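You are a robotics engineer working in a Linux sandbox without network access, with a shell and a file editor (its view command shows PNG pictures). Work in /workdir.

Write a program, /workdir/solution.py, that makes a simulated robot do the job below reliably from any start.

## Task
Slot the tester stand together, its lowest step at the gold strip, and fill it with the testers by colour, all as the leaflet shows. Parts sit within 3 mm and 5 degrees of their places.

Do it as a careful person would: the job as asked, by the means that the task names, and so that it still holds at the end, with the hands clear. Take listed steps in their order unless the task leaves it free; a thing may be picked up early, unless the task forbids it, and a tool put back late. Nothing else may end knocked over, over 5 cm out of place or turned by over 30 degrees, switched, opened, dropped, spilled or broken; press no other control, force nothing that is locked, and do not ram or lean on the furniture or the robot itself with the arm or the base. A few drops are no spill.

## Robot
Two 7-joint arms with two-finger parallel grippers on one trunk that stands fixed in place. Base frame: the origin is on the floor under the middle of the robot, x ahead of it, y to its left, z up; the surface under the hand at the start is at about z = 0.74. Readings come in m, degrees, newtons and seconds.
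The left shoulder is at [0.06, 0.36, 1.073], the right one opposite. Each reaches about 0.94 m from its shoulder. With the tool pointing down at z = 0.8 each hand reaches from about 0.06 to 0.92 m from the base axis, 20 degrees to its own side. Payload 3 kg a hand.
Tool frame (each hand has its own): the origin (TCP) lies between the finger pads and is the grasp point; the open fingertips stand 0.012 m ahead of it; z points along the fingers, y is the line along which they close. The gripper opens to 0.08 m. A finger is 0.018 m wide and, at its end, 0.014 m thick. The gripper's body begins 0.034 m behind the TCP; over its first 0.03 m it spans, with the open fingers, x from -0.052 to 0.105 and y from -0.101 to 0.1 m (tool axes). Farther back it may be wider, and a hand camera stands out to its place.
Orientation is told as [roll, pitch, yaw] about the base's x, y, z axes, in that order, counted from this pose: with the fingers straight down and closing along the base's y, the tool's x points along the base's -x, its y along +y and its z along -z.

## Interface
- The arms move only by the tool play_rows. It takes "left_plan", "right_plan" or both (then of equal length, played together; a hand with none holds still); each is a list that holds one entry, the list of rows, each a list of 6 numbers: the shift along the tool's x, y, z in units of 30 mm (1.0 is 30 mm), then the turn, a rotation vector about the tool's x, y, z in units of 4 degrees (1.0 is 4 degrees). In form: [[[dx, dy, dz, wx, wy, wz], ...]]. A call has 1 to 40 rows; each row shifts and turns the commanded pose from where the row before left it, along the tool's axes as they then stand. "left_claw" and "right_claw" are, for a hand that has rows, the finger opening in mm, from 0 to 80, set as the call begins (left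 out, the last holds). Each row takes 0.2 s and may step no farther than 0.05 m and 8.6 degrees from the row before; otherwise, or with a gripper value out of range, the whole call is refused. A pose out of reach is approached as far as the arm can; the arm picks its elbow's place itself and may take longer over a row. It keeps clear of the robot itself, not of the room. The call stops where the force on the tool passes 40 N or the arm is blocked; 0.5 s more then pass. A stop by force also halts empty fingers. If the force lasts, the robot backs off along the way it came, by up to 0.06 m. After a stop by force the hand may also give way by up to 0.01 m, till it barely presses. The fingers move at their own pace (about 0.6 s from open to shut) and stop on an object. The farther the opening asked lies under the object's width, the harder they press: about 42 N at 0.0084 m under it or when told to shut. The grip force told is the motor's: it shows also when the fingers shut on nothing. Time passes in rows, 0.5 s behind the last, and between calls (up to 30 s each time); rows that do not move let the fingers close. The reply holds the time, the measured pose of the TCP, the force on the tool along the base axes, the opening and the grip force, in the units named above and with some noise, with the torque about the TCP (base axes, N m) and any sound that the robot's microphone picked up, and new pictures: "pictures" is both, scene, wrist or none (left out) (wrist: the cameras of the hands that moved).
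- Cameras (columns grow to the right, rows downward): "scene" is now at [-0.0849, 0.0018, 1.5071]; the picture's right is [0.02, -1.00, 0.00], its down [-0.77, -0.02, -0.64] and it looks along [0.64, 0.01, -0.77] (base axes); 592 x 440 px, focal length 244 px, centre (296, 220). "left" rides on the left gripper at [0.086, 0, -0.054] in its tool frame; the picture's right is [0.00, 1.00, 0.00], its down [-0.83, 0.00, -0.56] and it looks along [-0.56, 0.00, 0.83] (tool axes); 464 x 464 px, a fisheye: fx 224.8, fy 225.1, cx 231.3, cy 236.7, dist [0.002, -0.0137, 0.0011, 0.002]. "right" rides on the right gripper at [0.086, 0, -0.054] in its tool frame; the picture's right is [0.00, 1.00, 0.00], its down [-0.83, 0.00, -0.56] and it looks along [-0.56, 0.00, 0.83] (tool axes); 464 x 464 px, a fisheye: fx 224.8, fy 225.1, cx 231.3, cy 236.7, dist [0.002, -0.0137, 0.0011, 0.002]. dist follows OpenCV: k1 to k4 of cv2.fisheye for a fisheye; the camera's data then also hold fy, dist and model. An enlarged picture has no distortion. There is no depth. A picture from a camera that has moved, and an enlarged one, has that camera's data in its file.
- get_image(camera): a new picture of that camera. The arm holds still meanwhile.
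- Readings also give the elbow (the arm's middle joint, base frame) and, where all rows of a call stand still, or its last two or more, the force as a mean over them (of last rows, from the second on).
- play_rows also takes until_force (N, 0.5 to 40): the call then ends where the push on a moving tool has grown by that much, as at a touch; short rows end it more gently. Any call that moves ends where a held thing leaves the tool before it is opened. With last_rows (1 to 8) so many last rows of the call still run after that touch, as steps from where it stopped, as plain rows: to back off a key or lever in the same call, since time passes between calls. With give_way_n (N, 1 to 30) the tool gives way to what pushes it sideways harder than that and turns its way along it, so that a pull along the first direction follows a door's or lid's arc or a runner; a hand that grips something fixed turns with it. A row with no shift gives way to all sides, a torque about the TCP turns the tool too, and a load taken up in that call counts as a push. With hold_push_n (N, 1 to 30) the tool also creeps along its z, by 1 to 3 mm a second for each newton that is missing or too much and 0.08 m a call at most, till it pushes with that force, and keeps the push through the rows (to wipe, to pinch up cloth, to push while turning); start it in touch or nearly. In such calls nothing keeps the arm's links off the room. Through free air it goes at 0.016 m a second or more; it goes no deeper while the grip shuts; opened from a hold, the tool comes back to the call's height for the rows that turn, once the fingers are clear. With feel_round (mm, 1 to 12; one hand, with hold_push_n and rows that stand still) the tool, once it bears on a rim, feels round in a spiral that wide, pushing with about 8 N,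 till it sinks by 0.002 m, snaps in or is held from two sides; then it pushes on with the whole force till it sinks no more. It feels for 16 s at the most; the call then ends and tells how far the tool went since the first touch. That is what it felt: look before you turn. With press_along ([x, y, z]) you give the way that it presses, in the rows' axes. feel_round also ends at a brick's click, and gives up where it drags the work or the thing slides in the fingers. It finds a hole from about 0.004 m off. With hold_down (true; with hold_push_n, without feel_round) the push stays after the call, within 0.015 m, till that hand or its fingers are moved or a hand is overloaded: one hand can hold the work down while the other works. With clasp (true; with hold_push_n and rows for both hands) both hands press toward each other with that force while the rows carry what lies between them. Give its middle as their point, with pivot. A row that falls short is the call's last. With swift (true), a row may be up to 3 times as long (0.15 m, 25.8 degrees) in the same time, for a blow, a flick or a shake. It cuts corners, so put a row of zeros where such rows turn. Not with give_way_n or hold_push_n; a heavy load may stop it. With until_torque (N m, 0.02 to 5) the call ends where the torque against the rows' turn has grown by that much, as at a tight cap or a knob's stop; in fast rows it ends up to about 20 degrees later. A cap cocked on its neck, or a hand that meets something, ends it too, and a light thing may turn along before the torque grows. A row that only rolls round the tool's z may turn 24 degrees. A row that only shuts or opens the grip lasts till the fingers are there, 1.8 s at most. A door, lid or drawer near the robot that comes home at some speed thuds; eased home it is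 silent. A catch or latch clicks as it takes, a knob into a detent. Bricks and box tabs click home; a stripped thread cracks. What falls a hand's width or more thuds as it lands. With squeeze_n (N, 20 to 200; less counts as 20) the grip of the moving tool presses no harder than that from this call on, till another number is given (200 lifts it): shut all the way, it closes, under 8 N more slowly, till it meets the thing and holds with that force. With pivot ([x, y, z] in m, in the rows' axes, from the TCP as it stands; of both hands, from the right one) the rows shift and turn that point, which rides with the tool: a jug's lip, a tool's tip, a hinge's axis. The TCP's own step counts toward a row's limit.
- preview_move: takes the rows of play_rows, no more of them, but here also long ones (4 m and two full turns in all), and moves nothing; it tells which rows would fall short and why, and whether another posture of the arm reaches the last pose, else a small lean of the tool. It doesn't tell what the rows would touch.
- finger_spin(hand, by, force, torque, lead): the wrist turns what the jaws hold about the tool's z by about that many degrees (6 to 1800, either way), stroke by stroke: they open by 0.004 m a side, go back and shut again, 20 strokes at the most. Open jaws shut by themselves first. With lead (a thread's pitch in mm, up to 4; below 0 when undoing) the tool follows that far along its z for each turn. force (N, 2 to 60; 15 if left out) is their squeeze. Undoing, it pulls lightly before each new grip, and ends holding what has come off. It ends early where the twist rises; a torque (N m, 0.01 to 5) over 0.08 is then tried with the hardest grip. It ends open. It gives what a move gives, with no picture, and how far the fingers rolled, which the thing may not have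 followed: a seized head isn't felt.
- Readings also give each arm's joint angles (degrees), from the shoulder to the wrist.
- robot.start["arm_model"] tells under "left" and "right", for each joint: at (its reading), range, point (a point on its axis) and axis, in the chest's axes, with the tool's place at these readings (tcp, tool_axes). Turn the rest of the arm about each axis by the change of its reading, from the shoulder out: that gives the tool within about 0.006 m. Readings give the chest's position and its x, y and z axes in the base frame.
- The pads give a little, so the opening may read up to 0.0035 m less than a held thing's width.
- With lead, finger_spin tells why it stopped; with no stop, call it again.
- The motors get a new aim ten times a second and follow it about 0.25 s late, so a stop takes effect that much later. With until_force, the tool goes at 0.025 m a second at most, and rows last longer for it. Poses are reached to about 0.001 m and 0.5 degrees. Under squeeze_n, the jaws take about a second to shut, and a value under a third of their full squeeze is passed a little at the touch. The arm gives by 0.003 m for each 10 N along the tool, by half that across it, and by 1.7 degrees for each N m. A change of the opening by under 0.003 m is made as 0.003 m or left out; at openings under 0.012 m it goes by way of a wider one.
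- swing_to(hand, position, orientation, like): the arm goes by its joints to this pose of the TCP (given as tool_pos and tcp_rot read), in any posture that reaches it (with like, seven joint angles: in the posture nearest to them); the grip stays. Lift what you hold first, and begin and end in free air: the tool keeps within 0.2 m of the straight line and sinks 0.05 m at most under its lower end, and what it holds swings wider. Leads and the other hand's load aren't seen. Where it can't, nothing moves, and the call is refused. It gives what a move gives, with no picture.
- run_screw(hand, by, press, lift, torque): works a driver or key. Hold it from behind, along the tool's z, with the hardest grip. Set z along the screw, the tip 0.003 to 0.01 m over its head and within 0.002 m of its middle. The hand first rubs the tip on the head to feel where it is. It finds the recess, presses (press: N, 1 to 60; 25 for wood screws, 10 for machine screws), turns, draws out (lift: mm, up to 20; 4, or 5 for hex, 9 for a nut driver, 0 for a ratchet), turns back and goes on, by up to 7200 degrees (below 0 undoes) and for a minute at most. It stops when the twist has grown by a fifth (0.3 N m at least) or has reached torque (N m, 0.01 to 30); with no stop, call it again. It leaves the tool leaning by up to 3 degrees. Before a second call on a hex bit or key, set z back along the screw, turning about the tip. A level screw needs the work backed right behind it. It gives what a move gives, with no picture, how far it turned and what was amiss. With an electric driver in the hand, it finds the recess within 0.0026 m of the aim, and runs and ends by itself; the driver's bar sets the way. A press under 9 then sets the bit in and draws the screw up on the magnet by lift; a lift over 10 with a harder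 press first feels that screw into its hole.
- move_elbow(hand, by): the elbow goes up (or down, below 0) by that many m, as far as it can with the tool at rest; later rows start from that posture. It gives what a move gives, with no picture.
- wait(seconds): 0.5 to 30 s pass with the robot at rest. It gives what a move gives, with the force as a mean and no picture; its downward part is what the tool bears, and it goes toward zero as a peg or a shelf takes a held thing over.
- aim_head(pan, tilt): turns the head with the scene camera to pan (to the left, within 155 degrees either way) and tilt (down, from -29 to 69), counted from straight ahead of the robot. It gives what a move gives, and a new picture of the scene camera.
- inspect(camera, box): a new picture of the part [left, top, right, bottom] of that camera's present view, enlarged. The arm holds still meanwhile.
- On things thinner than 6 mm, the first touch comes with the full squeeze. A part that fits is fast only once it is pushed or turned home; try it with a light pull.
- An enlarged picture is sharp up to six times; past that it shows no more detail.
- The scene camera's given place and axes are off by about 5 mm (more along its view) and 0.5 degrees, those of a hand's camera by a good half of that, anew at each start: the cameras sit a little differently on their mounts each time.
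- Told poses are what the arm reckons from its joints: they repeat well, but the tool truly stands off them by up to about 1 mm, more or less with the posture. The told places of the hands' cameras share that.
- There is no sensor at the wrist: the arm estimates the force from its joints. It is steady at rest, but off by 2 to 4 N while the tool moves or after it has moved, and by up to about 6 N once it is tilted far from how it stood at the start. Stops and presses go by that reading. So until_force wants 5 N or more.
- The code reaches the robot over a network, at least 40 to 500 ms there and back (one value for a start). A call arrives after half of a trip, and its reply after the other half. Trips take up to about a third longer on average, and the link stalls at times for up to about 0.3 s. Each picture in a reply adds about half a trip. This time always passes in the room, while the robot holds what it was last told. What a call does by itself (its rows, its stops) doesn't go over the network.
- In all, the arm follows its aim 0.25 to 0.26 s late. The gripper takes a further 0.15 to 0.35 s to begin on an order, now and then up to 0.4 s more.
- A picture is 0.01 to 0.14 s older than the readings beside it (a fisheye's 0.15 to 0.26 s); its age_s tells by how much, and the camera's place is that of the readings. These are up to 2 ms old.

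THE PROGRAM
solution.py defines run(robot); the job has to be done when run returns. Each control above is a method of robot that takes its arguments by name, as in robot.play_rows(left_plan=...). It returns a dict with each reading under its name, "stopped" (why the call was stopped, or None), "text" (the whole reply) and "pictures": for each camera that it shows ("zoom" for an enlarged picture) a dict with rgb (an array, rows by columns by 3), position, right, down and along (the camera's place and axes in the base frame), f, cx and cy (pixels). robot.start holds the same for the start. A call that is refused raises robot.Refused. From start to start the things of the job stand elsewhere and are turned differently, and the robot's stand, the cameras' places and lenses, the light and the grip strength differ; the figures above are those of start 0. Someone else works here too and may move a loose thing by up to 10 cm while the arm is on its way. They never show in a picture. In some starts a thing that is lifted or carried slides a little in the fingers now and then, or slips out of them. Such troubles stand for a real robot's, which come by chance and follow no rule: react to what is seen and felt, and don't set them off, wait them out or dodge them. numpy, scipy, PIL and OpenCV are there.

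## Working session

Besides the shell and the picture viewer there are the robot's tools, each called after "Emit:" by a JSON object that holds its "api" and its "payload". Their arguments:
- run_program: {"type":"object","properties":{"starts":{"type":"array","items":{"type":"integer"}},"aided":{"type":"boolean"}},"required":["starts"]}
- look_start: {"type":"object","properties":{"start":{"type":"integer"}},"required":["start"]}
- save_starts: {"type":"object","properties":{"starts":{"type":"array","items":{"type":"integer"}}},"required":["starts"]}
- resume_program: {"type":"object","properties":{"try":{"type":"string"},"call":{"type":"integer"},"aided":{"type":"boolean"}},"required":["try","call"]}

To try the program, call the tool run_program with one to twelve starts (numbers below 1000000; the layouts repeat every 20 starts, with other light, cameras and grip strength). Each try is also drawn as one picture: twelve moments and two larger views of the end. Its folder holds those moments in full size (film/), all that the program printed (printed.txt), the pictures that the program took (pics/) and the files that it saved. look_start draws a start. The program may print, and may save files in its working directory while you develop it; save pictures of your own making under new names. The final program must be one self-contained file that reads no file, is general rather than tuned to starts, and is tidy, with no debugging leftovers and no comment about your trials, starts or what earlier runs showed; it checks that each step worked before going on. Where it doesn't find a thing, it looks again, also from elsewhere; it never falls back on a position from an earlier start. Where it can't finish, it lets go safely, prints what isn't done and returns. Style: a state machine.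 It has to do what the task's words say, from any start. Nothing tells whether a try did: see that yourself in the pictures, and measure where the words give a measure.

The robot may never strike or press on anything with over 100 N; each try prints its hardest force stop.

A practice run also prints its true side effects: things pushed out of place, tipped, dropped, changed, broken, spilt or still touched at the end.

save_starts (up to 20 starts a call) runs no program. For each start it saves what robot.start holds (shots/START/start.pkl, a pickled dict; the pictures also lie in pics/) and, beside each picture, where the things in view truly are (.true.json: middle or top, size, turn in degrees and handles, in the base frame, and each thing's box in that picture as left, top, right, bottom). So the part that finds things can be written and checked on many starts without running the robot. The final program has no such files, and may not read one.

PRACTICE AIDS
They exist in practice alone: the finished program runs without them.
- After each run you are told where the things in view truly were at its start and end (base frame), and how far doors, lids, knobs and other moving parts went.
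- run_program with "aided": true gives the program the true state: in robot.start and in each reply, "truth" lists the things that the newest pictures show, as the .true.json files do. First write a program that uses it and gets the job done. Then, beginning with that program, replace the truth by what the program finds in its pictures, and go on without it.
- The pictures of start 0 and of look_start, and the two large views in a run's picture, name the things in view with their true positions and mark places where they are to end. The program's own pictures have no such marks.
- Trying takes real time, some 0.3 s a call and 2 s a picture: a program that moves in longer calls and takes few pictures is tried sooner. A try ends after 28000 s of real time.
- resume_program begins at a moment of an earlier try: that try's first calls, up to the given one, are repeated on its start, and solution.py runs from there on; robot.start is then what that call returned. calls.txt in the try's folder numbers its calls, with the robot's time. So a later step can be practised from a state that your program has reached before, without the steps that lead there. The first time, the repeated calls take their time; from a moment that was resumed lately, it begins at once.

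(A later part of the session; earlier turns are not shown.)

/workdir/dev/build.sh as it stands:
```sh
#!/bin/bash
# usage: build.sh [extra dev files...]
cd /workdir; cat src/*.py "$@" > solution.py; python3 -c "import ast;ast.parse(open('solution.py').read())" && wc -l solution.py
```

```bash
cd /workdir; dev/build.sh dev/log.py; cat dev/near.sh; cat dev/sum.sh; ls dev tmp | head -150 | tr '\n' ' '
```

```text
2358 solution.py
#!/bin/bash
# near.sh NNN: every failed step with the line before it, low calibrations, force stops
for d in /workdir/runs/$1_*; do echo "== $(basename $d) $(tail -1 $d/log.txt | cut -c1-12) $(head -1 $d/printed.txt | cut -c1-80)"
sed 's/  */ /g' $d/log.txt | awk '/ camera .*q 0\.[0-7]|STOP the force on the tool passed|blocked|Traceback|left the/{print "  !",substr($0,1,150)} /STATE (take|put|check|draw|hand|lay|search|review)/{st=$4} /find .* False|SLIDE .* False|HOLD False/{why=$0} /STATE failed/{print "  ",$2,st,$5,$6,"<-",substr(why,1,80); why=""}' | head -${2:-14}
done
#!/bin/bash
# summary of the logs of run NNN
for d in /workdir/runs/$1_*; do echo "== $(basename $d) $(tail -1 $d/log.txt | cut -c1-12)"; grep -E "${2:-SLIDE.* False |SLID |SEATED.*(q 0.[0-4]|h ([4-9]|[0-9][0-9]))|HOLD|STOP the force on the tool passed|left the|STATE (failed|recover|search|draw|set_aside)|REFUSED|Traceback|Error|False *near$|DROPPED|heard|sound|thud}" $d/log.txt | cut -c1-${3:-170} | head -${4:-25}; done
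dev: build.sh dbg.py drop.py drop2.py drop3.py drop4.py exp1.py exp2.py exp3.py exp_tab.py flat.py hook15.py knock.py lg.sh lib0.py log.py mont.py near.sh ortho.py parts_only.py resume.sh shelves_only.py stand.py stop1.py sum.sh topple.py truth.py  tmp: a.png a1.py a2.py a3.py a4.py a5.py b.png bench.py bench0.pkl bench1.pkl bench_lib.py bench_show.py cal.py cal2.py cal3.py collect.py colstat.pkl colstat.py colstat2.py crop.py d1.txt d2.txt dbg_old.py drop_off.py drops.py dry.py dry_a.txt dry_a0.txt dry_a1.txt dry_b.txt dry_b0.txt dry_b1.txt dry_old.py e.py e1.py e19a.py e19b.py e19c.py e2.py e3.py e4.py e5.py e6.py ed.py err.py f2_a.txt f2_b.txt f3a.txt f3b.txt f3c.txt f3d.py f3d.txt f3e.py f3f.py f3g.py fd find.py fuzz.py fuzz2.py fuzz3.py fz_a.txt fz_b.txt gripstat.py ho.py ho2.py ho3.py hold.py hold2.py lay.py lay2.py leaf.py m.jpg m.png m.py m0.png m1.png m2.py m393.png m396.png mont.py o.py pic.py prof.py prof2.py reach.py resume_state.py rooms.py s0.txt s1.txt slides.txt slips.py slips2.py src_before_side src_before_square src_ctx10 src_ctx11 src_ctx12b src_ctx13a src_ctx13b src_ctx14a src_ctx14b src_ctx15a src_ctx16a src_ctx16b src_ctx17 src_ctx18a src_ctx9 src_run024 src_run030 st.py surv.py t.py t1.py t10.py t11.py t2.py t3.py t4.py t5.py t6.py 
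```

Emit:
{"api": "run_program", "payload": {"starts": [400,401,402,403,404,405,406,407,408,409,410,411]}}

```text
start 400: the program ran to its end; ended at 793 s after 438 calls; force stops 0; side effects: none; picture: runs/063_start400/film.png
truly, at the start (base frame, m): stand plinth middle [0.588, -0.025, 0.753], turned -7.0 degrees; stepped cheek middle [0.635, -0.192, 0.82], turned 0.0 degrees; stepped cheek middle [0.634, -0.242, 0.82], turned 0.0 degrees; cross brace middle [0.634, -0.292, 0.766], turned 0.0 degrees; header sign middle [0.634, -0.342, 0.801], turned 0.0 degrees; tester pot middle [0.379, -0.223, 0.76], turned 20.0 degrees; tester pot middle [0.343, 0.102, 0.76], turned 78.0 degrees; tester pot middle [0.343, -0.374, 0.76], turned -153.0 degrees; pot shelf middle [0.561, 0.3, 0.746], turned 3.0 degrees; tester dropper middle [0.482, 0.5, 0.784], turned 134.0 degrees; tester dropper middle [0.405, -0.32, 0.784], turned -160.0 degrees; tester dropper middle [0.408, 0.093, 0.784], turned 99.0 degrees; tester dropper middle [0.409, -0.04, 0.784], turned -175.0 degrees; bottle shelf middle [0.566, 0.216, 0.746], turned 0.0 degrees; tester spray middle [0.394, 0.018, 0.784], turned -60.0 degrees; tester spray middle [0.588, -0.447, 0.784], turned 37.0 degrees
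truly, at the end (base frame, m): stand plinth middle [0.588, -0.025, 0.753], turned -7.0 degrees; stepped cheek middle [0.482, -0.006, 0.826], turned 83.0 degrees; stepped cheek middle [0.696, -0.034, 0.826], turned 83.0 degrees; cross brace middle [0.59, -0.015, 0.797], turned -7.0 degrees; header sign middle [0.6, 0.066, 0.92], turned 173.0 degrees; tester pot middle [0.516, -0.085, 0.81], turned -77.0 degrees; tester pot middle [0.58, -0.093, 0.81], turned 82.0 degrees; tester pot middle [0.643, -0.1, 0.81], turned 136.0 degrees; pot shelf middle [0.579, -0.092, 0.792], turned -7.0 degrees; tester dropper middle [0.513, -0.027, 0.866], turned -93.0 degrees; tester dropper middle [0.562, -0.033, 0.866], turned 118.0 degrees; tester dropper middle [0.612, -0.038, 0.866], turned 179.0 degrees; tester dropper middle [0.661, -0.045, 0.866], turned -141.0 degrees; bottle shelf middle [0.594, 0.022, 0.856], turned -7.0 degrees; tester spray middle [0.52, 0.032, 0.898], turned 7.0 degrees; tester spray middle [0.57, 0.025, 0.898], turned 30.0 degrees
The stand is built and filled.

start 401: the program ran to its end; ended at 1039 s after 456 calls; force stops 0; side effects: none; picture: runs/063_start401/film.png
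truly, at the start (base frame, m): stand plinth middle [0.722, 0.112, 0.753], turned -92.0 degrees; stepped cheek middle [0.706, -0.13, 0.82], turned 16.0 degrees; stepped cheek middle [0.719, -0.178, 0.82], turned 16.0 degrees; cross brace middle [0.733, -0.226, 0.766], turned 16.0 degrees; header sign middle [0.747, -0.274, 0.801], turned 16.0 degrees; tester pot middle [0.528, 0.037, 0.76], turned -57.0 degrees; tester pot middle [0.433, 0.261, 0.76], turned 125.0 degrees; tester pot middle [0.461, -0.334, 0.76], turned -69.0 degrees; pot shelf middle [0.695, 0.416, 0.746], turned 1.0 degrees; tester dropper middle [0.779, 0.581, 0.784], turned -26.0 degrees; tester dropper middle [0.5, -0.138, 0.784], turned -74.0 degrees; tester dropper middle [0.473, -0.027, 0.784], turned -34.0 degrees; tester dropper middle [0.423, 0.359, 0.784], turned 79.0 degrees; bottle shelf middle [0.691, 0.312, 0.746], turned 2.0 degrees; tester spray middle [0.614, 0.581, 0.784], turned 174.0 degrees; tester spray middle [0.441, -0.208, 0.784], turned -9.0 degrees
truly, at the end (base frame, m): stand plinth middle [0.668, 0.094, 0.753], turned -91.0 degrees; stepped cheek middle [0.675, 0.202, 0.826], turned -1.0 degrees; stepped cheek middle [0.671, -0.014, 0.826], turned -1.0 degrees; cross brace middle [0.678, 0.094, 0.797], turned 89.0 degrees; header sign middle [0.76, 0.092, 0.92], turned 89.0 degrees; tester pot middle [0.602, 0.159, 0.81], turned -43.0 degrees; tester pot middle [0.601, 0.095, 0.81], turned -29.0 degrees; tester pot middle [0.599, 0.032, 0.81], turned 149.0 degrees; pot shelf middle [0.601, 0.095, 0.792], turned 89.0 degrees; tester dropper middle [0.659, 0.168, 0.866], turned -27.0 degrees; tester dropper middle [0.659, 0.118, 0.866], turned -49.0 degrees;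 tester dropper middle [0.658, 0.068, 0.866], turned -21.0 degrees; tester dropper middle [0.657, 0.018, 0.866], turned -90.0 degrees; bottle shelf middle [0.716, 0.093, 0.856], turned 89.0 degrees; tester spray middle [0.718, 0.167, 0.898], turned -112.0 degrees; tester spray middle [0.716, 0.117, 0.898], turned -145.0 degrees
The stand is built and filled.

start 402: the program ran to its end; ended at 834 s after 433 calls; force stops 0; side effects: none; picture: runs/063_start402/film.png
truly, at the start (base frame, m): stand plinth middle [0.591, 0.016, 0.753], turned -101.0 degrees; stepped cheek middle [0.59, -0.181, 0.82], turned 2.0 degrees; stepped cheek middle [0.592, -0.231, 0.82], turned 2.0 degrees; cross brace middle [0.594, -0.281, 0.766], turned 2.0 degrees; header sign middle [0.596, -0.331, 0.801], turned 2.0 degrees; tester pot middle [0.433, -0.407, 0.76], turned -12.0 degrees; tester pot middle [0.34, 0.242, 0.76], turned -74.0 degrees; tester pot middle [0.373, -0.21, 0.76], turned 105.0 degrees; pot shelf middle [0.589, 0.322, 0.746], turned -1.0 degrees; tester dropper middle [0.413, 0.209, 0.784], turned -92.0 degrees; tester dropper middle [0.642, -0.395, 0.784], turned -61.0 degrees; tester dropper middle [0.346, -0.117, 0.784], turned 28.0 degrees; tester dropper middle [0.413, -0.121, 0.784], turned 5.0 degrees; bottle shelf middle [0.589, 0.222, 0.746], turned 2.0 degrees; tester spray middle [0.41, -0.046, 0.784], turned -177.0 degrees; tester spray middle [0.513, -0.436, 0.784], turned -116.0 degrees
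truly, at the end (base frame, m): stand plinth middle [0.591, 0.016, 0.753], turned -101.0 degrees; stepped cheek middle [0.618, 0.121, 0.826], turned -11.0 degrees; stepped cheek middle [0.575, -0.091, 0.826], turned -11.0 degrees; cross brace middle [0.601, 0.014, 0.797], turned -102.0 degrees; header sign middle [0.682, -0.003, 0.92], turned 79.0 degrees; tester pot middle [0.538, 0.092, 0.81], turned -173.0 degrees; tester pot middle [0.525, 0.029, 0.81], turned -88.0 degrees; tester pot middle [0.513, -0.034, 0.81], turned -104.0 degrees; pot shelf middle [0.525, 0.029, 0.792], turned 79.0 degrees; tester dropper middle [0.596, 0.091, 0.866], turned 91.0 degrees; tester dropper middle [0.586, 0.041, 0.866], turned -135.0 degrees; tester dropper middle [0.576, -0.007, 0.866], turned 104.0 degrees; tester dropper middle [0.566, -0.057, 0.866], turned 5.0 degrees; bottle shelf middle [0.639, 0.006, 0.856], turned 79.0 degrees; tester spray middle [0.654, 0.079, 0.898], turned -113.0 degrees; tester spray middle [0.644, 0.03, 0.898], turned 161.0 degrees
The stand is built and filled.

start 403: the program ran to its end; ended at 712 s after 388 calls; force stops 0; side effects: none; picture: runs/063_start403/film.png
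truly, at the start (base frame, m): stand plinth middle [0.606, 0.054, 0.753], turned 82.0 degrees; stepped cheek middle [0.585, -0.135, 0.82], turned 0.0 degrees; stepped cheek middle [0.585, -0.185, 0.82], turned 0.0 degrees; cross brace middle [0.585, -0.235, 0.766], turned 0.0 degrees; header sign middle [0.585, -0.285, 0.801], turned 0.0 degrees; tester pot middle [0.366, -0.243, 0.76], turned 164.0 degrees; tester pot middle [0.414, 0.079, 0.76], turned 178.0 degrees; tester pot middle [0.397, -0.157, 0.76], turned -120.0 degrees; pot shelf middle [0.578, 0.356, 0.746], turned -2.0 degrees; tester dropper middle [0.402, 0.309, 0.784], turned -134.0 degrees; tester dropper middle [0.412, -0.337, 0.784], turned -33.0 degrees; tester dropper middle [0.361, -0.091, 0.784], turned -93.0 degrees; tester dropper middle [0.431, -0.042, 0.784], turned 69.0 degrees; bottle shelf middle [0.566, 0.257, 0.746], turned -4.0 degrees; tester spray middle [0.409, 0.016, 0.784], turned 133.0 degrees; tester spray middle [0.624, -0.36, 0.784], turned -44.0 degrees
truly, at the end (base frame, m): stand plinth middle [0.607, 0.054, 0.753], turned 82.0 degrees; stepped cheek middle [0.588, -0.053, 0.826], turned 172.0 degrees; stepped cheek middle [0.616, 0.162, 0.826], turned 172.0 degrees; cross brace middle [0.597, 0.055, 0.797], turned -98.0 degrees; header sign middle [0.516, 0.066, 0.92], turned -98.0 degrees; tester pot middle [0.666, -0.019, 0.81], turned 156.0 degrees; tester pot middle [0.675, 0.045, 0.81], turned -9.0 degrees; tester pot middle [0.683, 0.109, 0.81], turned -115.0 degrees; pot shelf middle [0.675, 0.045, 0.792], turned -97.0 degrees; tester dropper middle [0.607, -0.022, 0.866], turned -126.0 degrees; tester dropper middle [0.614, 0.028, 0.866], turned -26.0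 degrees; tester dropper middle [0.621, 0.077, 0.866], turned 177.0 degrees; tester dropper middle [0.627, 0.127, 0.866], turned -77.0 degrees; bottle shelf middle [0.617, 0.052, 0.824], turned -98.0 degrees; tester spray middle [0.55, -0.014, 0.898], turned -70.0 degrees; tester spray middle [0.556, 0.036, 0.898], turned -36.0 degrees
The stand is built and filled.

start 404: the program ran to its end; ended at 688 s after 407 calls; force stops 0; side effects: none; picture: runs/063_start404/film.png
truly, at the start (base frame, m): stand plinth middle [0.592, -0.071, 0.753], turned -86.0 degrees; stepped cheek middle [0.632, -0.265, 0.82], turned -1.0 degrees; stepped cheek middle [0.631, -0.315, 0.82], turned -1.0 degrees; cross brace middle [0.629, -0.365, 0.766], turned -1.0 degrees; header sign middle [0.628, -0.415, 0.801], turned -1.0 degrees; tester pot middle [0.422, -0.031, 0.76], turned 132.0 degrees; tester pot middle [0.355, 0.161, 0.76], turned -76.0 degrees; tester pot middle [0.347, -0.376, 0.76], turned 179.0 degrees; pot shelf middle [0.604, 0.214, 0.746], turned 0.0 degrees; tester dropper middle [0.401, 0.284, 0.784], turned -179.0 degrees; tester dropper middle [0.407, -0.422, 0.784], turned -167.0 degrees; tester dropper middle [0.33, -0.268, 0.784], turned 80.0 degrees; tester dropper middle [0.373, 0.098, 0.784], turned -157.0 degrees; bottle shelf middle [0.567, 0.128, 0.746], turned -2.0 degrees; tester spray middle [0.424, -0.296, 0.784], turned 43.0 degrees; tester spray middle [0.353, -0.158, 0.784], turned 22.0 degrees
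truly, at the end (base frame, m): stand plinth middle [0.592, -0.071, 0.753], turned -86.0 degrees; stepped cheek middle [0.59, 0.037, 0.826], turned 4.0 degrees; stepped cheek middle [0.605, -0.179, 0.826], turned 4.0 degrees; cross brace middle [0.602, -0.071, 0.797], turned 94.0 degrees; header sign middle [0.684, -0.065, 0.92], turned 94.0 degrees; tester pot middle [0.521, -0.012, 0.81], turned 136.0 degrees; tester pot middle [0.525, -0.076, 0.81], turned -75.0 degrees; tester pot middle [0.53, -0.14, 0.81], turned 44.0 degrees; pot shelf middle [0.525, -0.076, 0.792], turned -86.0 degrees; tester dropper middle [0.576, 0.004, 0.866], turned -10.0 degrees; tester dropper middle [0.579, -0.047, 0.866], turned 47.0 degrees; tester dropper middle [0.583, -0.097, 0.866], turned -140.0 degrees; tester dropper middle [0.586, -0.146, 0.866], turned -156.0 degrees; bottle shelf middle [0.582, -0.072, 0.824], turned -86.0 degrees; tester spray middle [0.635, 0.006, 0.898], turned -103.0 degrees; tester spray middle [0.638, -0.044, 0.898], turned 101.0 degrees
The stand is built and filled.

start 405: the program ran to its end; ended at 865 s after 414 calls; force stops 0; side effects: none; picture: runs/063_start405/film.png
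truly, at the start (base frame, m): stand plinth middle [0.597, 0.009, 0.753], turned -97.0 degrees; stepped cheek middle [0.617, -0.207, 0.82], turned 3.0 degrees; stepped cheek middle [0.619, -0.257, 0.82], turned 3.0 degrees; cross brace middle [0.621, -0.307, 0.766], turned 3.0 degrees; header sign middle [0.624, -0.357, 0.801], turned 3.0 degrees; tester pot middle [0.418, -0.169, 0.76], turned 30.0 degrees; tester pot middle [0.471, 0.387, 0.76], turned -69.0 degrees; tester pot middle [0.43, -0.333, 0.76], turned 40.0 degrees; pot shelf middle [0.58, 0.306, 0.746], turned -1.0 degrees; tester dropper middle [0.375, 0.309, 0.784], turned 77.0 degrees; tester dropper middle [0.374, -0.233, 0.784], turned 12.0 degrees; tester dropper middle [0.379, 0.141, 0.784], turned 161.0 degrees; tester dropper middle [0.405, -0.053, 0.784], turned -148.0 degrees; bottle shelf middle [0.586, 0.216, 0.746], turned -6.0 degrees; tester spray middle [0.329, 0.001, 0.784], turned -26.0 degrees; tester spray middle [0.328, -0.108, 0.784], turned 114.0 degrees
truly, at the end (base frame, m): stand plinth middle [0.597, 0.009, 0.753], turned -96.0 degrees; stepped cheek middle [0.614, 0.116, 0.826], turned -6.0 degrees; stepped cheek middle [0.59, -0.099, 0.826], turned -6.0 degrees; cross brace middle [0.607, 0.008, 0.797], turned 84.0 degrees; header sign middle [0.689, -0.001, 0.92], turned 84.0 degrees; tester pot middle [0.538, 0.08, 0.81], turned -141.0 degrees; tester pot middle [0.531, 0.017, 0.81], turned 51.0 degrees; tester pot middle [0.523, -0.047, 0.81], turned -119.0 degrees; pot shelf middle [0.53, 0.017, 0.792], turned 83.0 degrees; tester dropper middle [0.595, 0.086, 0.866], turned -80.0 degrees; tester dropper middle [0.59, 0.035, 0.866], turned -174.0 degrees;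 tester dropper middle [0.585, -0.015, 0.866], turned 154.0 degrees; tester dropper middle [0.579, -0.063, 0.866], turned -68.0 degrees; bottle shelf middle [0.645, 0.003, 0.856], turned 84.0 degrees; tester spray middle [0.654, 0.077, 0.898], turned 147.0 degrees; tester spray middle [0.649, 0.028, 0.898], turned -163.0 degrees
The stand is built and filled.

start 406: the program ran to its end; ended at 759 s after 421 calls; force stops 0; side effects: none; picture: runs/063_start406/film.png
truly, at the start (base frame, m): stand plinth middle [0.676, -0.07, 0.753], turned -176.0 degrees; stepped cheek middle [0.596, -0.249, 0.82], turned 5.0 degrees; stepped cheek middle [0.601, -0.299, 0.82], turned 5.0 degrees; cross brace middle [0.605, -0.349, 0.766], turned 5.0 degrees; header sign middle [0.609, -0.399, 0.801], turned 5.0 degrees; tester pot middle [0.314, -0.109, 0.76], turned -36.0 degrees; tester pot middle [0.423, 0.025, 0.76], turned -53.0 degrees; tester pot middle [0.343, -0.305, 0.76], turned 130.0 degrees; pot shelf middle [0.504, 0.468, 0.746], turned 178.0 degrees; tester dropper middle [0.353, 0.165, 0.784], turned 56.0 degrees; tester dropper middle [0.549, -0.478, 0.784], turned -56.0 degrees; tester dropper middle [0.367, 0.335, 0.784], turned 57.0 degrees; tester dropper middle [0.385, -0.162, 0.784], turned 161.0 degrees; bottle shelf middle [0.532, 0.187, 0.746], turned 13.0 degrees; tester spray middle [0.566, 0.097, 0.784], turned 72.0 degrees; tester spray middle [0.391, -0.048, 0.784], turned -102.0 degrees
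truly, at the end (base frame, m): stand plinth middle [0.657, -0.054, 0.753], turned -176.0 degrees; stepped cheek middle [0.765, -0.052, 0.826], turned -86.0 degrees; stepped cheek middle [0.55, -0.066, 0.826], turned -86.0 degrees; cross brace middle [0.658, -0.064, 0.797], turned -176.0 degrees; header sign middle [0.663, -0.146, 0.92], turned 4.0 degrees; tester pot middle [0.716, 0.017, 0.81], turned -21.0 degrees; tester pot middle [0.652, 0.013, 0.81], turned -53.0 degrees; tester pot middle [0.588, 0.009, 0.81], turned 131.0 degrees; pot shelf middle [0.652, 0.013, 0.792], turned -176.0 degrees; tester dropper middle [0.73, -0.039, 0.866], turned 158.0 degrees; tester dropper middle [0.68, -0.042, 0.866], turned 155.0 degrees; tester dropper middle [0.631, -0.046, 0.866], turned 136.0 degrees; tester dropper middle [0.58, -0.049, 0.866], turned 177.0 degrees; bottle shelf middle [0.656, -0.044, 0.824], turned 4.0 degrees; tester spray middle [0.735, -0.098, 0.898], turned 61.0 degrees; tester spray middle [0.685, -0.101, 0.898], turned -98.0 degrees
The stand is built and filled.

start 407: the program ran to its end; ended at 861 s after 472 calls; force stops 0; side effects: none; picture: runs/063_start407/film.png
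truly, at the start (base frame, m): stand plinth middle [0.738, 0.065, 0.753], turned -105.0 degrees; stepped cheek middle [0.807, -0.163, 0.82], turned -4.0 degrees; stepped cheek middle [0.803, -0.212, 0.82], turned -4.0 degrees; cross brace middle [0.8, -0.262, 0.766], turned -4.0 degrees; header sign middle [0.796, -0.312, 0.801], turned -4.0 degrees; tester pot middle [0.512, -0.166, 0.76], turned -174.0 degrees; tester pot middle [0.62, 0.466, 0.76], turned 97.0 degrees; tester pot middle [0.597, -0.199, 0.76], turned 18.0 degrees; pot shelf middle [0.695, 0.359, 0.746], turned 3.0 degrees; tester dropper middle [0.515, 0.023, 0.784], turned 33.0 degrees; tester dropper middle [0.479, -0.316, 0.784], turned -100.0 degrees; tester dropper middle [0.5, 0.399, 0.784], turned -58.0 degrees; tester dropper middle [0.499, -0.058, 0.784], turned 74.0 degrees; bottle shelf middle [0.719, 0.279, 0.746], turned -2.0 degrees; tester spray middle [0.481, 0.275, 0.784], turned 23.0 degrees; tester spray middle [0.496, 0.189, 0.784], turned 140.0 degrees
truly, at the end (base frame, m): stand plinth middle [0.679, 0.044, 0.753], turned -104.0 degrees; stepped cheek middle [0.71, 0.148, 0.826], turned -14.0 degrees; stepped cheek middle [0.659, -0.062, 0.826], turned -14.0 degrees; cross brace middle [0.69, 0.042, 0.797], turned 76.0 degrees; header sign middle [0.769, 0.022, 0.92], turned 76.0 degrees; tester pot middle [0.629, 0.122, 0.81], turned 97.0 degrees; tester pot middle [0.615, 0.06, 0.81], turned -101.0 degrees; tester pot middle [0.599, -0.002, 0.81], turned -121.0 degrees; pot shelf middle [0.614, 0.06, 0.792], turned 76.0 degrees; tester dropper middle [0.687, 0.119, 0.866], turned 94.0 degrees; tester dropper middle [0.675, 0.07, 0.866], turned 139.0 degrees; tester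 dropper middle [0.663, 0.023, 0.866], turned 44.0 degrees; tester dropper middle [0.651, -0.027, 0.866], turned 73.0 degrees; bottle shelf middle [0.727, 0.032, 0.856], turned 76.0 degrees; tester spray middle [0.745, 0.105, 0.898], turned 129.0 degrees; tester spray middle [0.733, 0.056, 0.898], turned -129.0 degrees
The stand is built and filled.

start 408: the program ran to its end; ended at 750 s after 418 calls; force stops 0; side effects: none; picture: runs/063_start408/film.png
truly, at the start (base frame, m): stand plinth middle [0.613, -0.032, 0.753], turned -84.0 degrees; stepped cheek middle [0.596, -0.229, 0.82], turned -1.0 degrees; stepped cheek middle [0.595, -0.279, 0.82], turned -1.0 degrees; cross brace middle [0.594, -0.329, 0.766], turned -1.0 degrees; header sign middle [0.593, -0.379, 0.801], turned -1.0 degrees; tester pot middle [0.419, -0.149, 0.76], turned 37.0 degrees; tester pot middle [0.405, 0.095, 0.76], turned -83.0 degrees; tester pot middle [0.348, -0.245, 0.76], turned 59.0 degrees; pot shelf middle [0.55, 0.276, 0.746], turned 0.0 degrees; tester dropper middle [0.401, 0.213, 0.784], turned 150.0 degrees; tester dropper middle [0.765, -0.443, 0.784], turned 167.0 degrees; tester dropper middle [0.367, 0.348, 0.784], turned 18.0 degrees; tester dropper middle [0.36, -0.019, 0.784], turned 141.0 degrees; bottle shelf middle [0.586, 0.175, 0.746], turned -3.0 degrees; tester spray middle [0.333, 0.112, 0.784], turned -16.0 degrees; tester spray middle [0.464, -0.501, 0.784], turned -48.0 degrees
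truly, at the end (base frame, m): stand plinth middle [0.613, -0.032, 0.753], turned -84.0 degrees; stepped cheek middle [0.608, 0.076, 0.826], turned 6.0 degrees; stepped cheek middle [0.629, -0.139, 0.826], turned 6.0 degrees; cross brace middle [0.623, -0.031, 0.797], turned 96.0 degrees; header sign middle [0.705, -0.023, 0.92], turned 96.0 degrees; tester pot middle [0.54, 0.025, 0.81], turned -107.0 degrees; tester pot middle [0.547, -0.039, 0.81], turned -81.0 degrees; tester pot middle [0.553, -0.103, 0.81], turned -148.0 degrees; pot shelf middle [0.546, -0.038, 0.792], turned -84.0 degrees; tester dropper middle [0.595, 0.043, 0.866], turned -24.0 degrees; tester dropper middle [0.6, -0.008, 0.866], turned 110.0 degrees; tester dropper middle [0.605, -0.058, 0.866], turned -171.0 degrees; tester dropper middle [0.61, -0.107, 0.866], turned 24.0 degrees; bottle shelf middle [0.661, -0.027, 0.856], turned 95.0 degrees; tester spray middle [0.653, 0.047, 0.898], turned -85.0 degrees; tester spray middle [0.659, -0.002, 0.898], turned -133.0 degrees
The stand is built and filled.

start 409: the program ran to its end; ended at 764 s after 440 calls; force stops 0; side effects: none; picture: runs/063_start409/film.png
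truly, at the start (base frame, m): stand plinth middle [0.808, 0.091, 0.753], turned -180.0 degrees; stepped cheek middle [0.716, -0.075, 0.82], turned 4.0 degrees; stepped cheek middle [0.72, -0.125, 0.82], turned 4.0 degrees; cross brace middle [0.724, -0.175, 0.766], turned 4.0 degrees; header sign middle [0.727, -0.225, 0.801], turned 4.0 degrees; tester pot middle [0.516, 0.09, 0.76], turned -132.0 degrees; tester pot middle [0.487, 0.006, 0.76], turned 178.0 degrees; tester pot middle [0.443, -0.285, 0.76], turned -24.0 degrees; pot shelf middle [0.695, 0.413, 0.746], turned -179.0 degrees; tester dropper middle [0.483, 0.214, 0.784], turned -97.0 degrees; tester dropper middle [0.499, -0.166, 0.784], turned -85.0 degrees; tester dropper middle [0.603, 0.026, 0.784], turned 42.0 degrees; tester dropper middle [0.429, -0.185, 0.784], turned -3.0 degrees; bottle shelf middle [0.697, 0.323, 0.746], turned 2.0 degrees; tester spray middle [0.425, 0.384, 0.784], turned -59.0 degrees; tester spray middle [0.438, -0.101, 0.784], turned 62.0 degrees
truly, at the end (base frame, m): stand plinth middle [0.73, 0.124, 0.753], turned 179.0 degrees; stepped cheek middle [0.838, 0.117, 0.826], turned -91.0 degrees; stepped cheek middle [0.622, 0.122, 0.826], turned -91.0 degrees; cross brace middle [0.73, 0.114, 0.797], turned -1.0 degrees; header sign middle [0.729, 0.032, 0.92], turned -1.0 degrees; tester pot middle [0.797, 0.189, 0.81], turned 136.0 degrees; tester pot middle [0.732, 0.192, 0.81], turned -172.0 degrees; tester pot middle [0.669, 0.193, 0.81], turned -29.0 degrees; pot shelf middle [0.733, 0.192, 0.792], turned 179.0 degrees; tester dropper middle [0.807, 0.133, 0.866], turned 6.0 degrees; tester dropper middle [0.757, 0.135, 0.866], turned -75.0 degrees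; tester dropper middle [0.707, 0.135, 0.866], turned -37.0 degrees; tester dropper middle [0.656, 0.136, 0.866], turned -8.0 degrees; bottle shelf middle [0.73, 0.076, 0.856], turned -1.0 degrees; tester spray middle [0.805, 0.075, 0.898], turned -19.0 degrees; tester spray middle [0.755, 0.076, 0.898], turned 45.0 degrees
The stand is built and filled.

start 410: the program ran to its end; ended at 805 s after 437 calls; force stops 0; side effects: none; picture: runs/063_start410/film.png
truly, at the start (base frame, m): stand plinth middle [0.689, -0.013, 0.753], turned 91.0 degrees; stepped cheek middle [0.58, -0.213, 0.82], turned 12.0 degrees; stepped cheek middle [0.59, -0.262, 0.82], turned 12.0 degrees; cross brace middle [0.6, -0.311, 0.766], turned 12.0 degrees; header sign middle [0.61, -0.36, 0.801], turned 12.0 degrees; tester pot middle [0.444, 0.029, 0.76], turned -44.0 degrees; tester pot middle [0.327, 0.27, 0.76], turned 157.0 degrees; tester pot middle [0.371, -0.28, 0.76], turned 45.0 degrees; pot shelf middle [0.574, 0.282, 0.746], turned -3.0 degrees; tester dropper middle [0.374, 0.118, 0.784], turned -102.0 degrees; tester dropper middle [0.401, -0.143, 0.784], turned -132.0 degrees; tester dropper middle [0.412, 0.317, 0.784], turned 114.0 degrees; tester dropper middle [0.375, 0.025, 0.784], turned -34.0 degrees; bottle shelf middle [0.568, 0.186, 0.746], turned -7.0 degrees; tester spray middle [0.419, 0.408, 0.784], turned -136.0 degrees; tester spray middle [0.329, -0.039, 0.784], turned -11.0 degrees
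truly, at the end (base frame, m): stand plinth middle [0.611, -0.014, 0.753], turned 92.0 degrees; stepped cheek middle [0.61, -0.122, 0.826], turned -178.0 degrees; stepped cheek middle [0.602, 0.094, 0.826], turned -178.0 degrees; cross brace middle [0.601, -0.015, 0.797], turned 92.0 degrees; header sign middle [0.519, -0.017, 0.92], turned -88.0 degrees; tester pot middle [0.681, -0.075, 0.81], turned 123.0 degrees; tester pot middle [0.678, -0.011, 0.81], turned 171.0 degrees; tester pot middle [0.676, 0.052, 0.81], turned 44.0 degrees; pot shelf middle [0.679, -0.012, 0.792], turned -88.0 degrees; tester dropper middle [0.623, -0.088, 0.866], turned 21.0 degrees; tester dropper middle [0.622, -0.038, 0.866], turned 122.0 degrees; tester dropper middle [0.621, 0.012, 0.866], turned 115.0 degrees; tester dropper middle [0.619, 0.062, 0.866], turned 25.0 degrees; bottle shelf middle [0.564, -0.016, 0.856], turned -88.0 degrees; tester spray middle [0.566, -0.091, 0.898], turned -164.0 degrees; tester spray middle [0.565, -0.04, 0.898], turned -24.0 degrees
The stand is built and filled.

start 411: the program ran to its end; ended at 814 s after 416 calls; force stops 0; side effects: none; picture: runs/063_start411/film.png
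truly, at the start (base frame, m): stand plinth middle [0.571, 0.074, 0.753], turned -91.0 degrees; stepped cheek middle [0.568, -0.104, 0.82], turned -1.0 degrees; stepped cheek middle [0.567, -0.154, 0.82], turned -1.0 degrees; cross brace middle [0.567, -0.204, 0.766], turned -1.0 degrees; header sign middle [0.566, -0.254, 0.801], turned -1.0 degrees; tester pot middle [0.348, -0.343, 0.76], turned -50.0 degrees; tester pot middle [0.388, 0.333, 0.76], turned -71.0 degrees; tester pot middle [0.541, -0.355, 0.76], turned -126.0 degrees; pot shelf middle [0.599, 0.345, 0.746], turned -2.0 degrees; tester dropper middle [0.404, 0.399, 0.784], turned -51.0 degrees; tester dropper middle [0.727, -0.377, 0.784], turned -26.0 degrees; tester dropper middle [0.384, 0.082, 0.784], turned 112.0 degrees; tester dropper middle [0.339, -0.157, 0.784], turned 93.0 degrees; bottle shelf middle [0.567, 0.259, 0.746], turned 1.0 degrees; tester spray middle [0.343, 0.451, 0.784], turned -124.0 degrees; tester spray middle [0.377, -0.274, 0.784], turned -12.0 degrees
truly, at the end (base frame, m): stand plinth middle [0.571, 0.074, 0.753], turned -91.0 degrees; stepped cheek middle [0.579, 0.182, 0.826], turned -1.0 degrees; stepped cheek middle [0.574, -0.034, 0.826], turned -1.0 degrees; cross brace middle [0.581, 0.074, 0.797], turned -91.0 degrees; header sign middle [0.663, 0.071, 0.92], turned -91.0 degrees; tester pot middle [0.506, 0.139, 0.81], turned 148.0 degrees; tester pot middle [0.504, 0.074, 0.81], turned 105.0 degrees; tester pot middle [0.502, 0.01, 0.81], turned 169.0 degrees; pot shelf middle [0.504, 0.075, 0.792], turned 89.0 degrees; tester dropper middle [0.563, 0.148, 0.866], turned 97.0 degrees; tester dropper middle [0.562, 0.099, 0.866], turned -91.0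 degrees; tester dropper middle [0.561, 0.048, 0.866], turned 108.0 degrees; tester dropper middle [0.56, -0.002, 0.866], turned 178.0 degrees; bottle shelf middle [0.619, 0.072, 0.856], turned 89.0 degrees; tester spray middle [0.621, 0.147, 0.898], turned 11.0 degrees; tester spray middle [0.62, 0.097, 0.898], turned -179.0 degrees
The stand is built and filled.
```

```bash
cd /workdir; dev/near.sh 063
```

```text
== 063_start400 792.4 #438 S The stand is built and filled.
   #136 take pot shelf <- 
   #138 take pot shelf <- 
   #143 take pot shelf <- 
   #158 put pot shelf <- 283.1 #157 SLIDE pot shelf l False end-home [ 1.4 -1.3 6. ] miss -1.0 fails 3
== 063_start401 1037.4 #456  The stand is built and filled.
  ! 388.4 #173 swing l 0 [612.8 144.1 924.9] [ 0. 0. -7.6] F [0.1 0.5 2.3] gap 0.0 STOP the held thing left the tool stopped (left hand): the held thing l
   #174 put pot shelf <- 
== 063_start402 833.7 #433 S The stand is built and filled.
  ! 160.0 #87 play_ l 3 [ 542.3 -283.6 801.2] [ 0.2 -11.8 1.8] F [ 1.4 -0.3 -2. ] gap 0.0 STOP the held thing left the tool 
   #88 take cross brace <- 
   #104 take cross brace <- 
   #109 take cross brace <- 
   #114 take cross brace <- 
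   #119 take cross brace <- 
== 063_start403 711.7 #388 S The stand is built and filled.
== 063_start404 688.3 #407 S The stand is built and filled.
== 063_start405 864.5 #414 S The stand is built and filled.
== 063_start406 758.2 #421 S The stand is built and filled.
== 063_start407 860.5 #472 S The stand is built and filled.
   #410 take yellow pot <- 
   #412 take yellow pot <- 
  ! 799.0 #437 play_ r 4 [ 596.4 -199.6 974.4] [ -0.1 -20.1 75.1] F [ 1.3 1.8 -1.6] gap 23.2 STOP the held thing left the tool 
   #438 put green pot <- 
== 063_start408 749.2 #418 S The stand is built and filled.
   #157 take middle shelf <- 
   #158 take middle shelf <- 
== 063_start409 763.8 #440 S The stand is built and filled.
== 063_start410 804.3 #437 S The stand is built and filled.
   #160 take pot shelf <- 
   #162 take pot shelf <- 
== 063_start411 813.5 #416 S The stand is built and filled.
   #130 put pot shelf <- 251.9 #128 SLIDE pot shelf l False end-home [-0. -0.5 10.6] miss 11.4 fails 0
   #141 put pot shelf <- 266.7 #139 SLIDE pot shelf l False end-home [ 0.2 -0.4 10.7] miss 11.1 fails 1
```

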